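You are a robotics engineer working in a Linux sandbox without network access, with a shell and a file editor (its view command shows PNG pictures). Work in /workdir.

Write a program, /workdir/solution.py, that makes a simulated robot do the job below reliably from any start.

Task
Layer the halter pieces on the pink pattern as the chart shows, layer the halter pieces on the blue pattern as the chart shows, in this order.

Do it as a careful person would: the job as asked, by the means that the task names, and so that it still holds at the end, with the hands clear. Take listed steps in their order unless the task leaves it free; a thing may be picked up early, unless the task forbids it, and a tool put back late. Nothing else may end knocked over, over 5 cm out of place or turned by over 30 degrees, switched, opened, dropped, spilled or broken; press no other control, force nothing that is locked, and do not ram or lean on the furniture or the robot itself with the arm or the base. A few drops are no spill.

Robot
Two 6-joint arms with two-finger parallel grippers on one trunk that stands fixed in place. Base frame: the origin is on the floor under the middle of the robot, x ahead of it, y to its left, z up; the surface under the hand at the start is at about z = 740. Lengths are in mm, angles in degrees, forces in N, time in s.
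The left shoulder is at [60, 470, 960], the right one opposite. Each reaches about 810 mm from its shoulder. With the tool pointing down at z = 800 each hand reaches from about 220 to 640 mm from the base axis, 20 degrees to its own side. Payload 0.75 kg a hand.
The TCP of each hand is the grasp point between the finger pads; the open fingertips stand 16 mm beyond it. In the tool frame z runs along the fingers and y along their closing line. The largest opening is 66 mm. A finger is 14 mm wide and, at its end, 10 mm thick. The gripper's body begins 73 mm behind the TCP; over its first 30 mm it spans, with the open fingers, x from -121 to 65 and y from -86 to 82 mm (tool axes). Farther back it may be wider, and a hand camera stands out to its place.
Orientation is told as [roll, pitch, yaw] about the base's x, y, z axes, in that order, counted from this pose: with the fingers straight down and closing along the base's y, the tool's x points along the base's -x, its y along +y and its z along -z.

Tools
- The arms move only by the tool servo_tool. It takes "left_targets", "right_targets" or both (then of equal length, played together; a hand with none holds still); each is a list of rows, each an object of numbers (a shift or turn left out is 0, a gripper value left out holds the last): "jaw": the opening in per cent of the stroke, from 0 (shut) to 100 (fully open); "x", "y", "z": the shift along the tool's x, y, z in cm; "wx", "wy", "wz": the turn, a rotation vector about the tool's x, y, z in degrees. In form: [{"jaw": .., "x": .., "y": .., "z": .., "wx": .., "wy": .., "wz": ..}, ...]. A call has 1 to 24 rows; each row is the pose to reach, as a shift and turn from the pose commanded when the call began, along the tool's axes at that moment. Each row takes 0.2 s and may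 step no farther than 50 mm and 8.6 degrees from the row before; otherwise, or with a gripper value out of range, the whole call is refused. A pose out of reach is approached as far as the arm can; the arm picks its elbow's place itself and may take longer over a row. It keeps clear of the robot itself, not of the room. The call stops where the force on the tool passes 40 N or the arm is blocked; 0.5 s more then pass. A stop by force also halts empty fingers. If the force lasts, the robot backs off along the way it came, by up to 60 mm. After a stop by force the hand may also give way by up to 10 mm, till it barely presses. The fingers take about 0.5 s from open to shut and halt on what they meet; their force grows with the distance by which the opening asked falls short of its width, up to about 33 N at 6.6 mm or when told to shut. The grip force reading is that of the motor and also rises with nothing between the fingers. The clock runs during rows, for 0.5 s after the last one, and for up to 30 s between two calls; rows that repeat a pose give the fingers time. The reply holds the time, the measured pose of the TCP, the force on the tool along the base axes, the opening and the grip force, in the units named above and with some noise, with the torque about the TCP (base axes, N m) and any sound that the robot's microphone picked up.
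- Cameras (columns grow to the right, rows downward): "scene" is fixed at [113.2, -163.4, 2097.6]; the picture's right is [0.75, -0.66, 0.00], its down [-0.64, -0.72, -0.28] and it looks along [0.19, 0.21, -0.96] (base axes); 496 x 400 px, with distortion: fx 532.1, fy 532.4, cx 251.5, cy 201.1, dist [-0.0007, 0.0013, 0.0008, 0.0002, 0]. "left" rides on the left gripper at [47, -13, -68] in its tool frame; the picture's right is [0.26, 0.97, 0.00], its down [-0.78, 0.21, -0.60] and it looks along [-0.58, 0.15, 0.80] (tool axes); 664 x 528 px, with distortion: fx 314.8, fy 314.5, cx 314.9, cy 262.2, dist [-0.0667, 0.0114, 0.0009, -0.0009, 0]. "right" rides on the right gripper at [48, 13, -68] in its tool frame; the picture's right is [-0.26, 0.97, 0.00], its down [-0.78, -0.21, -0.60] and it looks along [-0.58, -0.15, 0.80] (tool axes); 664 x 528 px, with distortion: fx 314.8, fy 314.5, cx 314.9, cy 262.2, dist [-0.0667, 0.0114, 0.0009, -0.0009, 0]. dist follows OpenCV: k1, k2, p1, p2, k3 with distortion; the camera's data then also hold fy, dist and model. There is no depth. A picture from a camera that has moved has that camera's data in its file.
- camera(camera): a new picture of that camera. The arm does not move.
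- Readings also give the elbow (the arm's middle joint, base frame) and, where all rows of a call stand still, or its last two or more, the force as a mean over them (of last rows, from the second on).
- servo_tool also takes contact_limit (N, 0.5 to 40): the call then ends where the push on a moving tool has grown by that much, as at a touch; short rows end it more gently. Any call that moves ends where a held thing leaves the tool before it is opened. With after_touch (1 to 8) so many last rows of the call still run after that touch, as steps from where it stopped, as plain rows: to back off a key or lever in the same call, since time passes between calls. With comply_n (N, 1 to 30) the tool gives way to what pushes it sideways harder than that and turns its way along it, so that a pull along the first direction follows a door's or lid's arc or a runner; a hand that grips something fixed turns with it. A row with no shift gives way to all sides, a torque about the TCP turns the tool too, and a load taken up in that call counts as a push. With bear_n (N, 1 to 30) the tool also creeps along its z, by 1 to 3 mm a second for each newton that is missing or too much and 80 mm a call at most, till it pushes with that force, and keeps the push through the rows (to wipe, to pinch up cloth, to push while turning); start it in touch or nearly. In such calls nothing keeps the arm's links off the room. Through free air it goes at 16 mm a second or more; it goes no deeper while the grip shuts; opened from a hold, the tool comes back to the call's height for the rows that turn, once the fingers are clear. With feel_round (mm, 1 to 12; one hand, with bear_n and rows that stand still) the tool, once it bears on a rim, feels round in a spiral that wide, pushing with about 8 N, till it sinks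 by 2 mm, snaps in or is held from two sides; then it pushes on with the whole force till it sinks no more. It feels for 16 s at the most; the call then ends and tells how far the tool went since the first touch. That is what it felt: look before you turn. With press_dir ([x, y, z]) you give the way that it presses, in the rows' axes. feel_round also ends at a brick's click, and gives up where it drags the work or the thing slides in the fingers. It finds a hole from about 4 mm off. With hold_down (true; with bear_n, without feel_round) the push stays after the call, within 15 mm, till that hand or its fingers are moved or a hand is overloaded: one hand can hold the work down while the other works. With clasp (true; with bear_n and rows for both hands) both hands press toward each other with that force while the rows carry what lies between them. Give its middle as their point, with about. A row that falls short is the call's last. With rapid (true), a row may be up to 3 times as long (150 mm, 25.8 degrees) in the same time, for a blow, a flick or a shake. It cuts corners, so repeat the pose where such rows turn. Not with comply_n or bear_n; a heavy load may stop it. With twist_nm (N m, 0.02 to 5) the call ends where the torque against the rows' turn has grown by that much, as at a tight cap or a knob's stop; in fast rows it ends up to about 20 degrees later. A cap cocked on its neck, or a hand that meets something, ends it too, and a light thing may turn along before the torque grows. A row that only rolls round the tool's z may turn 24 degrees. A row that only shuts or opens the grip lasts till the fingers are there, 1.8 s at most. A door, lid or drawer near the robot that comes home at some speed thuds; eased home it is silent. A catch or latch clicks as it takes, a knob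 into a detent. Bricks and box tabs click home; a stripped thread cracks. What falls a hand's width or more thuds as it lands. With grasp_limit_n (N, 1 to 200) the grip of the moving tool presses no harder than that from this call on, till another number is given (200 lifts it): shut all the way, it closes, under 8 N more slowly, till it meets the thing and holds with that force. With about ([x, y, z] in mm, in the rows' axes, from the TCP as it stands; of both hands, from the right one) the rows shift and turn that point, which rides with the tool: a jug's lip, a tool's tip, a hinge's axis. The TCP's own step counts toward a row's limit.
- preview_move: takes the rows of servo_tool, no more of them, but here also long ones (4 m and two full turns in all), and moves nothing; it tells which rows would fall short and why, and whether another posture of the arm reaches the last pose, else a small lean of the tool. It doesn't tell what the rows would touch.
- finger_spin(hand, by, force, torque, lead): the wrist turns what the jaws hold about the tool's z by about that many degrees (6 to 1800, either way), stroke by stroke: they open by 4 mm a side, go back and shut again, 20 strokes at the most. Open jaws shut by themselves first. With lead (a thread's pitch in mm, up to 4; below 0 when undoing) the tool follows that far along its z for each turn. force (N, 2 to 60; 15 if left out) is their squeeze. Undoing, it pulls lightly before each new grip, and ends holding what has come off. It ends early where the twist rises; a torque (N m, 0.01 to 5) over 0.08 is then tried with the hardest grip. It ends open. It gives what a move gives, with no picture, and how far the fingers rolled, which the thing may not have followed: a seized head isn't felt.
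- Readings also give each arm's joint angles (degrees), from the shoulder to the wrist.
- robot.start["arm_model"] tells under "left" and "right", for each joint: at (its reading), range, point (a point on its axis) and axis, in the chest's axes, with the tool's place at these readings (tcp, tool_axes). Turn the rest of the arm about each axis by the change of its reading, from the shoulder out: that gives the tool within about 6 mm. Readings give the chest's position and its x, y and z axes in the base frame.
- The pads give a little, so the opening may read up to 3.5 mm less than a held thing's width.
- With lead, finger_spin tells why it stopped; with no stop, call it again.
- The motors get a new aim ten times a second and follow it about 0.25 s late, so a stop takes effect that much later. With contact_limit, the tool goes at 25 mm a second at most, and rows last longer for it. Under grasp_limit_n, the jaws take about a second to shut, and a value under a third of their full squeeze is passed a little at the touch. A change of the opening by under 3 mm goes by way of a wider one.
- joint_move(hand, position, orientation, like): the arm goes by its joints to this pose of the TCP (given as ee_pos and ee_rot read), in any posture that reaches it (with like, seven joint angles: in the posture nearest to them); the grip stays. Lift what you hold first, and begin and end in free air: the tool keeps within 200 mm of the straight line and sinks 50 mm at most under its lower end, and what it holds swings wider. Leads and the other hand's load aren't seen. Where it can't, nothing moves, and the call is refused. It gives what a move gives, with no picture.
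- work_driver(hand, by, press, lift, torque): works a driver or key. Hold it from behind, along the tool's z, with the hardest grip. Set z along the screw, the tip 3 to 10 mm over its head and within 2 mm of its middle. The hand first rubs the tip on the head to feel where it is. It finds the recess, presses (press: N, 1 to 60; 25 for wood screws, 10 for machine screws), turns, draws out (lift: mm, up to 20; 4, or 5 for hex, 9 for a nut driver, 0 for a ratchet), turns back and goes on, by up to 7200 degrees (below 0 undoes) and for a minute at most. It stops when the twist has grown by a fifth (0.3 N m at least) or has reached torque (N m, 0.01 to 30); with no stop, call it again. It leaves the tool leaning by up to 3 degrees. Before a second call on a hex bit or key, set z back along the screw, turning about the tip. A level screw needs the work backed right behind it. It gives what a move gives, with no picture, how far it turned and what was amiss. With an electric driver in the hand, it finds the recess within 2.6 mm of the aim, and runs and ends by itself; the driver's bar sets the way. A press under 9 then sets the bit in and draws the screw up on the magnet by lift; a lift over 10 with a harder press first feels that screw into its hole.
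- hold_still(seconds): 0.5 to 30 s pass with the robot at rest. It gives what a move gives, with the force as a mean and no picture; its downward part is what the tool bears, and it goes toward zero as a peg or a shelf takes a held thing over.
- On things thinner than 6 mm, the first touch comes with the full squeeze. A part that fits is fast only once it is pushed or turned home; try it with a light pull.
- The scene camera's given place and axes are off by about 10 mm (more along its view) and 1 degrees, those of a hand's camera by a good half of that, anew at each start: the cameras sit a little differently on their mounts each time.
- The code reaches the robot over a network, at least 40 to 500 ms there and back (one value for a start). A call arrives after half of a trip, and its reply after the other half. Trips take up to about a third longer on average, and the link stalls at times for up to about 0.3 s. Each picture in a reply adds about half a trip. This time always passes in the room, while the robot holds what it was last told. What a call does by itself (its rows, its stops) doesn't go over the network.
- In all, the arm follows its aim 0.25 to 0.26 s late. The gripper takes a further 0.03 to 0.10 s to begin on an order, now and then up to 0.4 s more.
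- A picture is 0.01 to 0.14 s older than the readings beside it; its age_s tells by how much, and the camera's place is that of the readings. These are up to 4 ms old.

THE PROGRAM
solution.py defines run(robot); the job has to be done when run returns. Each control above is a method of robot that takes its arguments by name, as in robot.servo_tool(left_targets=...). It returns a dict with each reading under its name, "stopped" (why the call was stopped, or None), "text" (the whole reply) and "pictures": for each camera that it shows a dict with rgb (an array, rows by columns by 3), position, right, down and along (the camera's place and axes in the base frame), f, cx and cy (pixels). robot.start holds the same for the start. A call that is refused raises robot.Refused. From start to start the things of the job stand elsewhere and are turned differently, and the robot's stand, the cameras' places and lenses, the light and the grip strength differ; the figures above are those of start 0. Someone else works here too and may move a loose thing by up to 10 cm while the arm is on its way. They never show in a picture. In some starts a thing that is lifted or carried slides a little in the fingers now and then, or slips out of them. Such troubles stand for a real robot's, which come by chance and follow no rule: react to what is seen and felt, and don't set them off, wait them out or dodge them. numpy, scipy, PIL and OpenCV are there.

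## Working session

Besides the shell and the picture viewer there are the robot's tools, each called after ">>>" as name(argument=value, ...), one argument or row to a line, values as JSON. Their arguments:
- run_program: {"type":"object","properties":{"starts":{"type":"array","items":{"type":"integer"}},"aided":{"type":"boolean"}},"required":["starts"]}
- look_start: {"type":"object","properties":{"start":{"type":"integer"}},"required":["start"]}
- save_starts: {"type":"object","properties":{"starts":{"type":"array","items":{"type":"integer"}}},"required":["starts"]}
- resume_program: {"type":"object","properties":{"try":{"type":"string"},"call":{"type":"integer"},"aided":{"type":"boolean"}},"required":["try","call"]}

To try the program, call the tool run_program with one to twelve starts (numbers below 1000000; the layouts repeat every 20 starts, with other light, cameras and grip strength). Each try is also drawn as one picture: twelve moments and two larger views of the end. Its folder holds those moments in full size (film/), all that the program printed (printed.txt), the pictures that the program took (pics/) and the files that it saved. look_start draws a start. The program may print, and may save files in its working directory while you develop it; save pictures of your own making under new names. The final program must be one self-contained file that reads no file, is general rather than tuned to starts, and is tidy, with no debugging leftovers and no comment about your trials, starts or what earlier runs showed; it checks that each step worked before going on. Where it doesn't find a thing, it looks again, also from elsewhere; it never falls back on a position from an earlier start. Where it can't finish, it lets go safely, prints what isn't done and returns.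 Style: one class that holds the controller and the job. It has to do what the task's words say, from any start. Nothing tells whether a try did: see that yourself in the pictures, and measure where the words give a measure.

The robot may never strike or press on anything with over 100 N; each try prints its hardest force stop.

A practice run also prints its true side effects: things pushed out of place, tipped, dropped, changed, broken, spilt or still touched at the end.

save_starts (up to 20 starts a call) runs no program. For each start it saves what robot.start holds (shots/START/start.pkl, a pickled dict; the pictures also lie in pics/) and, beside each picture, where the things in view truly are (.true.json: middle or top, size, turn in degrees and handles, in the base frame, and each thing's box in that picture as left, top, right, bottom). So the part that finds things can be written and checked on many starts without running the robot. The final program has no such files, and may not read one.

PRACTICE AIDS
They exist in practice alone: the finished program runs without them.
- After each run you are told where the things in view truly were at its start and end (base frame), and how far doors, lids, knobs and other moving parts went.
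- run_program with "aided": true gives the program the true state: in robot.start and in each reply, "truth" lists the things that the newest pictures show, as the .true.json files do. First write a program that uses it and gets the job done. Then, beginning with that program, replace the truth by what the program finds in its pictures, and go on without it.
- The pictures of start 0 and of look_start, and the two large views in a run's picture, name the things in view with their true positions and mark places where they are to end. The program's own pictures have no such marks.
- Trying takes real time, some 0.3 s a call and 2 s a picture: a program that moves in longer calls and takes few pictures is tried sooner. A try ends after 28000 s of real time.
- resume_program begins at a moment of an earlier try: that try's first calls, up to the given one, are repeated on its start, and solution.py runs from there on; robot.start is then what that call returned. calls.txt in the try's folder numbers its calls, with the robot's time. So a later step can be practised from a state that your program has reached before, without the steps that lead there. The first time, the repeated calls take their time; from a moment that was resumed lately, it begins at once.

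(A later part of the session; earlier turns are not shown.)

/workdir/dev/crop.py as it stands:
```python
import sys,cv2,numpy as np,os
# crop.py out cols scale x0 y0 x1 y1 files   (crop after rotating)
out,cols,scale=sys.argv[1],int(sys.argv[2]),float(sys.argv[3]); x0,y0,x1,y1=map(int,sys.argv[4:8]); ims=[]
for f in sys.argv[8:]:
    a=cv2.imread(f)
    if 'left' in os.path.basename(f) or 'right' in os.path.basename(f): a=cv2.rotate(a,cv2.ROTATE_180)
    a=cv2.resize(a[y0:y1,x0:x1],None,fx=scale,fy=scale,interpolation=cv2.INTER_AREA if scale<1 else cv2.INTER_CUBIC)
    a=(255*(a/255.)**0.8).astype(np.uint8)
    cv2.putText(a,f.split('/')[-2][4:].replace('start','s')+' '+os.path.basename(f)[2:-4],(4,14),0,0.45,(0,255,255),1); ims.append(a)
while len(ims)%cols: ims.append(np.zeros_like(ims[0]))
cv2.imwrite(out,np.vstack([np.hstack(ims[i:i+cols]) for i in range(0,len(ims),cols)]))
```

```bash
cd /workdir; for s in 1 3 4 5 0 2 12 15; do echo "== $s"; grep "rub\|MAT\|PAT" runs/026_start$s/log.txt | sed 's/mode //; s/  */ /g; s/ F [-0-9.]* \[[^]]*\]//' | cut -c1-140 | head -15; done
```

```text
== 1
 rub open 30 bear N 1 z 1.9 2.0 want [-16. 0.] 0.0 hand [-5.3 -2.3] -0.3
MAT moved [-2.1 0. ] -1.0 fit 0.92 top 750.0
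 rub open 62 bear N 6 z 2.4 2.3 want [ 0 14] 5.7 hand [5.1 9.3] 5.3
MAT moved [11.4 14.1] 7.9 fit 0.92 top 750.0
 rub open 62 bear N 1 z 2.8 2.8 want [ 6 -12] -5.7 hand [ 4.4 -7.9] -5.0
MAT moved [ 3.3 -6.2] -1.7 fit 0.93 top 750.0
PAT corners [[-5, 0], [-5, 8], [0, 10]] true [ 0. -4.] top 766.0 pattern [312.0, 143.0] -90.0
 rub corner 1 open 16 own extra 2.5 z -1.0 0.4 want [3.9 8.6] 0.0 hand [6.8 4.9] 0.1
PAT corners [[6, -97], [-103, 13], [3, 64]] true [ 4. -52.] top 906.0 pattern [312.0, 143.0] -90.0
 rub corner 1 open 2 own extra 2.5 z 0.2 0.4 want [-43.8 94.7] 0.0 hand [-39.2 89.8] 0.8
PAT corners [[-3, -84], [-120, -39], [17, 37]] true [ 9. -54.] top 912.0 pattern [312.0, 144.0] -90.0
 rub corner 1 open 2 bear N 6 z -0.4 0.2 want [-97.1 80.2] 0.0 hand [-83. 68.1] 1.0
PAT corners [[-5, -93], [-89, 0], [3, 8]] true [ 8. -51.] top 899.0 pattern [308.0, 147.0] -89.0
 rub corner 1 open 2 bear N 3 z 0.5 0.1 want [-47.4 75.4] 0.0 hand [-39.7 64.3] 0.2
PAT corners [[-10, -82], [-96, -3], [4, 20]] true [ 10. -58.] top 905.0 pattern [307.0, 149.0] -90.0
== 3
 rub open 62 own extra 2.5 z 1.5 1.4 want [-16. 0.] 0.0 hand [-7.3 -4. ] 0.5
MAT moved [-6.5 -5.7] -1.2 fit 0.86 top 750.0
 rub open 30 own extra 1 z 1.1 1.2 want [ 0 14] 5.7 hand [3.4 9.5] 5.0
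MAT moved [1.9 7.1] 3.8 fit 0.90 top 753.0
 rub open 30 own extra 2.5 z 1.3 1.4 want [ 6 -12] -5.7 hand [ 2. -5.3] -5.2
MAT moved [ 2.4 -4. ] -2.7 fit 0.90 top 750.0
PAT corners [[-7, 0], [-3, 8], [-2, 9]] true [-1. -1.] top 770.0 pattern [312.0, 143.0] -90.0
 rub corner 0 open 2 own extra 2.5 z -0.9 -1.1 want [ 7. -0.4] 0.0 hand [ 0.6 -0.3] -0.5
PAT corners [[-1, -77], [-98, -9], [22, 55]] true [ 20. -75.] top 771.0 pattern [315.0, 143.0] -89.0
 rub corner 1 open 16 bear N 3 z 0.4 0.2 want [-59.7 78.1] 0.0 hand [-47.7 61.7] 0.5
PAT corners [[-46, -66], [-22, 0], [11, -10]] true [-21. -32.] top 770.0 pattern [313.0, 146.0] -89.0
 rub corner 0 open 16 own extra 2.5 z 0.2 0.5 want [45.9 66. ] 0.0 hand [43.7 60.3] -0.1
PAT corners [[1, -10], [-10, -22], [-28, 16]] true [14. 1.] top 779.0 pattern [314.0, 147.0] -89.0
 rub corner 2 open 16 own extra 2.5 z 1.0 0.6 want [-28.5 -14.9] 0.0 hand [-20. -14.3] 0.7
PAT corners [[-14, -8], [-8, 19], [-8, 6]] true [ -7. -11.] top 776.0 pattern [314.0, 147.0] -89.0
== 4
 rub open 30 bear N 3 z 0.6 0.8 want [-16. 0.] 0.0 hand [-0.2 0.1] 0.2
MAT moved [7.8 4. ] 1.4 fit 0.87 top 750.0
 rub open 62 own extra 1 z 1.4 1.4 want [ 0 14] 5.7 hand [5.5 9.2] 4.9
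MAT moved [4.4 7.9] 5.2 fit 0.88 top 750.0
 rub open 30 bear N 3 z 1.3 1.6 want [ 6 -12] -5.7 hand [ 4. -5.3] -4.8
MAT moved [ 7.6 -0.2] 0.0 fit 0.92 top 751.0
PAT corners [[-4, -1], [-5, 6], [-5, 13]] true [ 1. -2.] top 770.0 pattern [312.0, 143.0] -90.0
 rub corner 2 open 16 own extra 1 z -0.2 -0.0 want [-13.2 3. ] 0.0 hand [-6.9 0.9] 0.6
PAT corners [[-3, 1], [-7, 11], [3, 11]] true [ 0. -6.] top 760.0 pattern [312.0, 143.0] -90.0
 rub corner 1 open 2 bear N 1 z 0.8 0.2 want [ 5.7 12. ] 0.0 hand [6.4 9.6] 0.1
PAT corners [[-1, 1], [-4, 2], [-1, 5]] true [ 1. -2.] top 758.0 pattern [312.0, 143.0] -90.0
 rub corner 1 open 2 own extra 2.5 z -1.9 -2.0 want [0.1 4.4] 0.0 hand [0.1 0.1] 0.3
PAT corners [[-46, -71], [-112, 16], [5, 46]] true [-13. -53.] top 909.0 pattern [312.0, 143.0] -90.0
 rub corner 1 open 16 own extra 2.5 z 2.3 0.8 want [-46.3 102.9] 0.0 hand [-42.2 95.2] 0.4
PAT corners [[-38, -70], [-113, 4], [2, 44]] true [-13. -56.] top 910.0 pattern [311.0, 145.0] -90.0
== 5
 rub open 30 bear N 1 z 2.1 1.9 want [-16. 0.] 0.0 hand [-4. -0.9] -0.0
MAT moved [-1.8 -0.5] -1.8 fit 0.90 top 750.0
 rub open 62 bear N 1 z 2.3 2.4 want [ 0 14] 5.7 hand [ 3.4 10.6] 5.3
MAT moved [ 3.1 11. ] 5.3 fit 0.88 top 750.0
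 rub open 62 own extra 1 z 1.8 13.3 want [ 6 -12] -5.7 hand [10.7 -8.5] -6.1
MAT moved [-0.1 -0.4] -0.3 fit 0.89 top 750.0
PAT corners [[-2, -25], [-18, 0], [12, 3]] true [ 2. -18.] top 756.0 pattern [312.0, 143.0] -90.0
 rub corner 1 open 16 bear N 6 z -0.7 -0.7 want [-9.6 15.5] 0.0 hand [-2.7 6. ] -0.1
PAT corners [[-1, -22], [-14, -1], [11, 0]] true [ 1. -14.] top 757.0 pattern [312.0, 143.0] -90.0
 rub corner 1 open 16 bear N 3 z -1.9 -0.2 want [-8.3 11.1] 0.0 hand [-0.6 1.4] -0.1
PAT corners [[-2, -21], [-14, -1], [9, -4]] true [ 0. -13.] top 757.0 pattern [312.0, 143.0] -90.0
 rub corner 1 open 16 bear N 3 z -0.2 -0.7 want [-7.9 11.4] 0.0 hand [-2.3 4.2] -0.1
PAT corners [[-4, -18], [-10, -1], [8, -7]] true [ -2. -10.] top 757.0 pattern [312.0, 143.0] -90.0
 rub corner 0 open 16 bear N 1 z 2.0 -0.2 want [ 4.2 18.1] 0.0 hand [ 2.3 14.5] 0.1
PAT corners [[-1, -3], [-5, -2], [-1, -1]] true [ 1. -3.] top 757.0 pattern [312.0, 144.0] -90.0
== 0
 rub open 62 bear N 3 z 1.1 1.6 want [-16. 0.] 0.0 hand [ 0.2 -0.2] -0.1
MAT moved [ 5.9 -3.2] -3.3 fit 0.89 top 753.0
 rub open 62 bear N 1 z 1.5 1.7 want [ 0 14] 5.7 hand [1.6 8.4] 5.3
MAT moved [-0. 5.6] 2.3 fit 0.88 top 752.0
 rub open 30 bear N 3 z 1.6 1.6 want [ 6 -12] -5.7 hand [ 8.9 -10.2] -5.7
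MAT moved [ 11.1 -12.5] -6.1 fit 0.90 top 753.0
PAT corners [[-5, -5], [-9, 6], [-4, 16]] true [ 2. -5.] top 774.0 pattern [362.0, 293.0] -90.0
 rub corner 2 open 2 own extra 0 z 0.4 0.6 want [-15.5 5.5] 0.0 hand [-13.5 4.5] -0.1
PAT corners [[-6, -9], [-6, 6], [4, 2]] true [-3. -6.] top 760.0 pattern [362.0, 293.0] -90.0
 rub corner 0 open 2 own extra 1 z 0.0 0.0 want [6. 9.1] 0.0 hand [7.1 6. ] -0.1
PAT corners [[3, -2], [-7, 0], [-2, 8]] true [ 4. -3.] top 758.0 pattern [362.0, 293.0] -90.0
 rub corner 1 open 2 own extra 2.5 z -1.5 0.9 want [-3.9 6.3] 0.0 hand [0.7 0.5] 0.1
PAT corners [[-44, 78], [16, -64], [-57, -41]] true [-19. 9.] top 916.0 pattern [362.0, 293.0] -90.0
 rub corner 0 open 16 bear N 6 z -1.9 -2.0 want [ 43.9 -77.5] 0.0 hand [ 43.2 -73.8] -0.6
PAT corners [[-36, 75], [19, -60], [-71, -47]] true [-9. 47.] top 913.0 pattern [359.0, 263.0] -106.0
== 2
 rub open 30 own extra 1 z 0.3 0.6 want [-16. 0.] 0.0 hand [-5.9 1. ] 0.2
MAT moved [-5.2 1. ] 0.0 fit 0.95 top 750.0
 rub open 62 own extra 2.5 z 0.2 0.9 want [ 0 14] 5.7 hand [3.6 5.7] 5.1
MAT moved [3.8 3.3] 2.6 fit 0.96 top 751.0
 rub open 30 own extra 2.5 z 0.3 0.1 want [ 6 -12] -5.7 hand [ 10. -12.2] -5.2
MAT moved [ 11.9 -13. ] -4.9 fit 0.95 top 751.0
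PAT corners [[-4, 2], [-4, 3], [-4, 12]] true [2. 0.] top 771.0 pattern [312.0, 293.0] -90.0
 rub corner 2 open 16 own extra 1 z 0.5 0.7 want [-12. 2.9] 0.0 hand [-6.6 -0.9] 0.4
PAT corners [[-6, -1], [-4, 6], [-1, 9]] true [-1. -2.] top 770.0 pattern [312.0, 293.0] -90.0
 rub corner 1 open 2 own extra 2.5 z -1.0 0.1 want [2.9 7.1] 0.0 hand [3.4 0.7] -0.1
PAT corners [[1, 5], [-5, 5], [0, 9]] true [ 1. -1.] top 758.0 pattern [313.0, 292.0] -90.0
 rub corner 1 open 16 own extra 0 z -1.1 -1.2 want [1.9 7.1] 0.0 hand [0.9 1.1] -0.3
PAT corners [[-1, 6], [-5, 3], [-1, 6]] true [0. 0.] top 758.0 pattern [313.0, 292.0] -90.0
 rub corner 1 open 2 own extra 1 z 0.2 0.1 want [0.2 5.7] 0.0 hand [2.5 1.9] 0.2
PAT corners [[2, 6], [-5, 0], [-4, 7]] true [3. 1.] top 758.0 pattern [313.0, 292.0] -90.0
== 12
 rub open 62 own extra 1 z 0.7 0.9 want [-16. 0.] 0.0 hand [-9.5 0.6] -0.5
MAT moved [-8.2 0.7] -0.8 fit 0.93 top 750.0
 rub open 30 own extra 2.5 z -0.7 1.0 want [ 0 14] 5.7 hand [0.3 6.6] 5.0
MAT moved [-0.6 3.7] 1.9 fit 0.93 top 750.0
 rub open 30 own extra 2.5 z -0.4 0.9 want [ 6 -12] -5.7 hand [ 0.7 -1.4] 0.0
PAT corners [[-18, -34], [-20, 9], [11, -14]] true [ -6. -18.] top 777.0 pattern [312.0, 243.0] -90.0
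 rub corner 0 open 2 bear N 3 z 0.3 0.0 want [18.1 34.3] 0.0 hand [18.5 20.7] -0.2
PAT corners [[4, -10], [-19, -8], [-13, 6]] true [14. -4.] top 777.0 pattern [314.0, 244.0] -90.0
 rub corner 1 open 2 bear N 3 z 0.3 0.1 want [-17.1 11.2] 0.0 hand [-5.7 3.5] 0.6
PAT corners [[4, -9], [-15, -7], [-13, 4]] true [13. -3.] top 776.0 pattern [313.0, 244.0] -90.0
 rub corner 1 open 16 own extra 1 z 0.1 0.5 want [-13.5 8.9] 0.0 hand [-7.7 4.8] -0.0
PAT corners [[2, -4], [-8, -4], [-12, 7]] true [10. -1.] top 773.0 pattern [313.0, 244.0] -90.0
 rub corner 2 open 16 own extra 0 z 0.2 0.3 want [-12. -6.2] 0.0 hand [-6.8 -6.2] 0.2
PAT corners [[-2, -12], [-11, 1], [-1, 10]] true [ 6. -9.] top 771.0 pattern [313.0, 244.0] -90.0
== 15
 rub open 62 bear N 3 z 1.8 2.0 want [-16. 0.] 0.0 hand [-0.9 0.5] -0.7
MAT moved [ 4. -2.4] -3.4 fit 0.94 top 754.0
 rub open 62 own extra 1 z 1.7 1.8 want [ 0 14] 5.7 hand [-2.8 8.2] 4.3
MAT moved [-4.4 8.1] 2.1 fit 0.98 top 753.0
 rub open 62 bear N 3 z 1.6 1.8 want [ 6 -12] -5.7 hand [ 8. -9.3] -5.4
MAT moved [ 9.7 -9. ] -8.8 fit 0.38 top 767.0
PAT corners [[0, -6], [-8, 5], [4, 7]] true [ 2. -7.] top 758.0 pattern [362.0, 243.0] -90.0
 rub corner 1 open 2 own extra 0 z -1.8 0.9 want [0.2 9.4] 0.0 hand [2. 0.3] 0.3
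PAT corners [[-17, -7], [-50, -28], [-35, 65]] true [ 2. -33.] top 904.0 pattern [363.0, 242.0] -90.0
 rub corner 2 open 16 own extra 0 z -1.7 -1.4 want [-73.5 4.4] 0.0 hand [-68.7 2.8] -0.3
PAT corners [[-16, -18], [-42, -25], [-36, 59]] true [ 50. -37.] top 906.0 pattern [313.0, 247.0] -94.0
 rub corner 2 open 2 own extra 1 z -1.2 -1.1 want [-68.7 0.9] 0.0 hand [-66.8 0.2] -0.3
PAT corners [[-19, -75], [-115, -22], [9, 74]] true [ 52. -68.] top 908.0 pattern [313.0, 247.0] -94.0
 rub corner 1 open 2 bear N 3 z -1.0 -3.4 want [-79.8 85.3] 0.0 hand [-63.4 73.4] -0.0
PAT corners [[-36, -52], [-109, 23], [5, 78]] true [ 34. -34.] top 887.0 pattern [332.0, 212.0] -132.0
```

```bash
cd /workdir && for s in 1 3 4 0 2 15; do echo "== $s"; grep "rub corner" runs/026_start$s/log.txt | sed 's/mode //; s/  */ /g; s/want.*//' | head -3; done; grep -h "pinch" runs/02[56]_*/log.txt | awk '{for(i=1;i<=NF;i++) if($i=="h") printf "%s%s ", $2, $(i+1)}'; python dev/crop.py tmp/a.png 4 0.68 0 100 664 528 $(ls runs/026_start4/x_*_{stack,rub}_*.png | sort | sed -n 4,11p) $(ls runs/026_start0/x_*_{stack,rub}_*.png | sort | sed -n 4,7p)
```

```text
== 1
 rub corner 1 open 16 own extra 2.5 z -1.0 0.4 F 13.5 [4.6, -6.9, 1.5] 
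 rub corner 1 open 2 own extra 2.5 z 0.2 0.4 F 9.6 [7.2, -11.5, 0.1] 
 rub corner 1 open 2 bear N 6 z -0.4 0.2 F 10.9 [9.4, -11.0, 12.9] 
== 3
 rub corner 0 open 2 own extra 2.5 z -0.9 -1.1 F 13.0 [-20.6, 15.0, 15.7] 
 rub corner 1 open 16 bear N 3 z 0.4 0.2 F 10.0 [10.7, -11.8, 12.8] 
 rub corner 0 open 16 own extra 2.5 z 0.2 0.5 F 9.7 [8.3, -14.1, 0.4] 
== 4
 rub corner 2 open 16 own extra 1 z -0.2 -0.0 F 11.3 [9.3, -12.6, -1.9] 
 rub corner 1 open 2 bear N 1 z 0.8 0.2 F 5.1 [6.8, -10.9, -6.4] 
 rub corner 1 open 2 own extra 2.5 z -1.9 -2.0 F 11.8 [3.8, -11.8, 4.1] 
== 0
 rub corner 2 open 2 own extra 0 z 0.4 0.6 F 10.1 [10.6, -6.6, -6.6] 
 rub corner 0 open 2 own extra 1 z 0.0 0.0 F 10.3 [-12.1, 1.9, 6.9] 
 rub corner 1 open 2 own extra 2.5 z -1.5 0.9 F 13.2 [-3.8, 2.4, 2.5] 
== 2
 rub corner 2 open 16 own extra 1 z 0.5 0.7 F 12.2 [11.9, -8.7, -1.8] 
 rub corner 1 open 2 own extra 2.5 z -1.0 0.1 F 11.3 [4.5, 0.7, 5.7] 
 rub corner 1 open 16 own extra 0 z -1.1 -1.2 F 12.9 [0.3, -15.7, 7.8] 
== 15
 rub corner 1 open 2 own extra 0 z -1.8 0.9 F 11.9 [1.0, 1.0, 2.6] 
 rub corner 2 open 16 own extra 0 z -1.7 -1.4 F 13.3 [11.3, -8.3, 0.8] 
 rub corner 2 open 2 own extra 1 z -1.2 -1.1 F 9.3 [8.9, -8.3, -0.5] 
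l0.1 l0.8 l0.2 l1.2 l0.8 l0.5 l0.6 l1.0 r0.6 r0.5 l-0.1 l0.3 l0.2 l0.1 r0.2 l-0.3 l0.3 l0.2 l0.3 l0.4 l0.4 l0.8 l0.5 l1.4 r0.3 r-0.0 l0.3 l-0.0 l0.6 r-0.1 r0.5 l-0.4 l0.1 l0.7 r0.9 r0.7 l0.3 l0.0 l0.5 r1.2 r1.1 l0.4 l0.7 l0.6 l0.5 l0.3 l1.4 l1.7 l2.1 r-0.2 r-0.3 l0.5 l0.5 l0.6 l0.6 l1.1 l2.1 l0.4 l1.9 l1.3 l1.8 l0.1 l0.1 l1.0 l0.9 l1.1 l0.6 l-0.1 l0.0 l0.1 l0.1 
```

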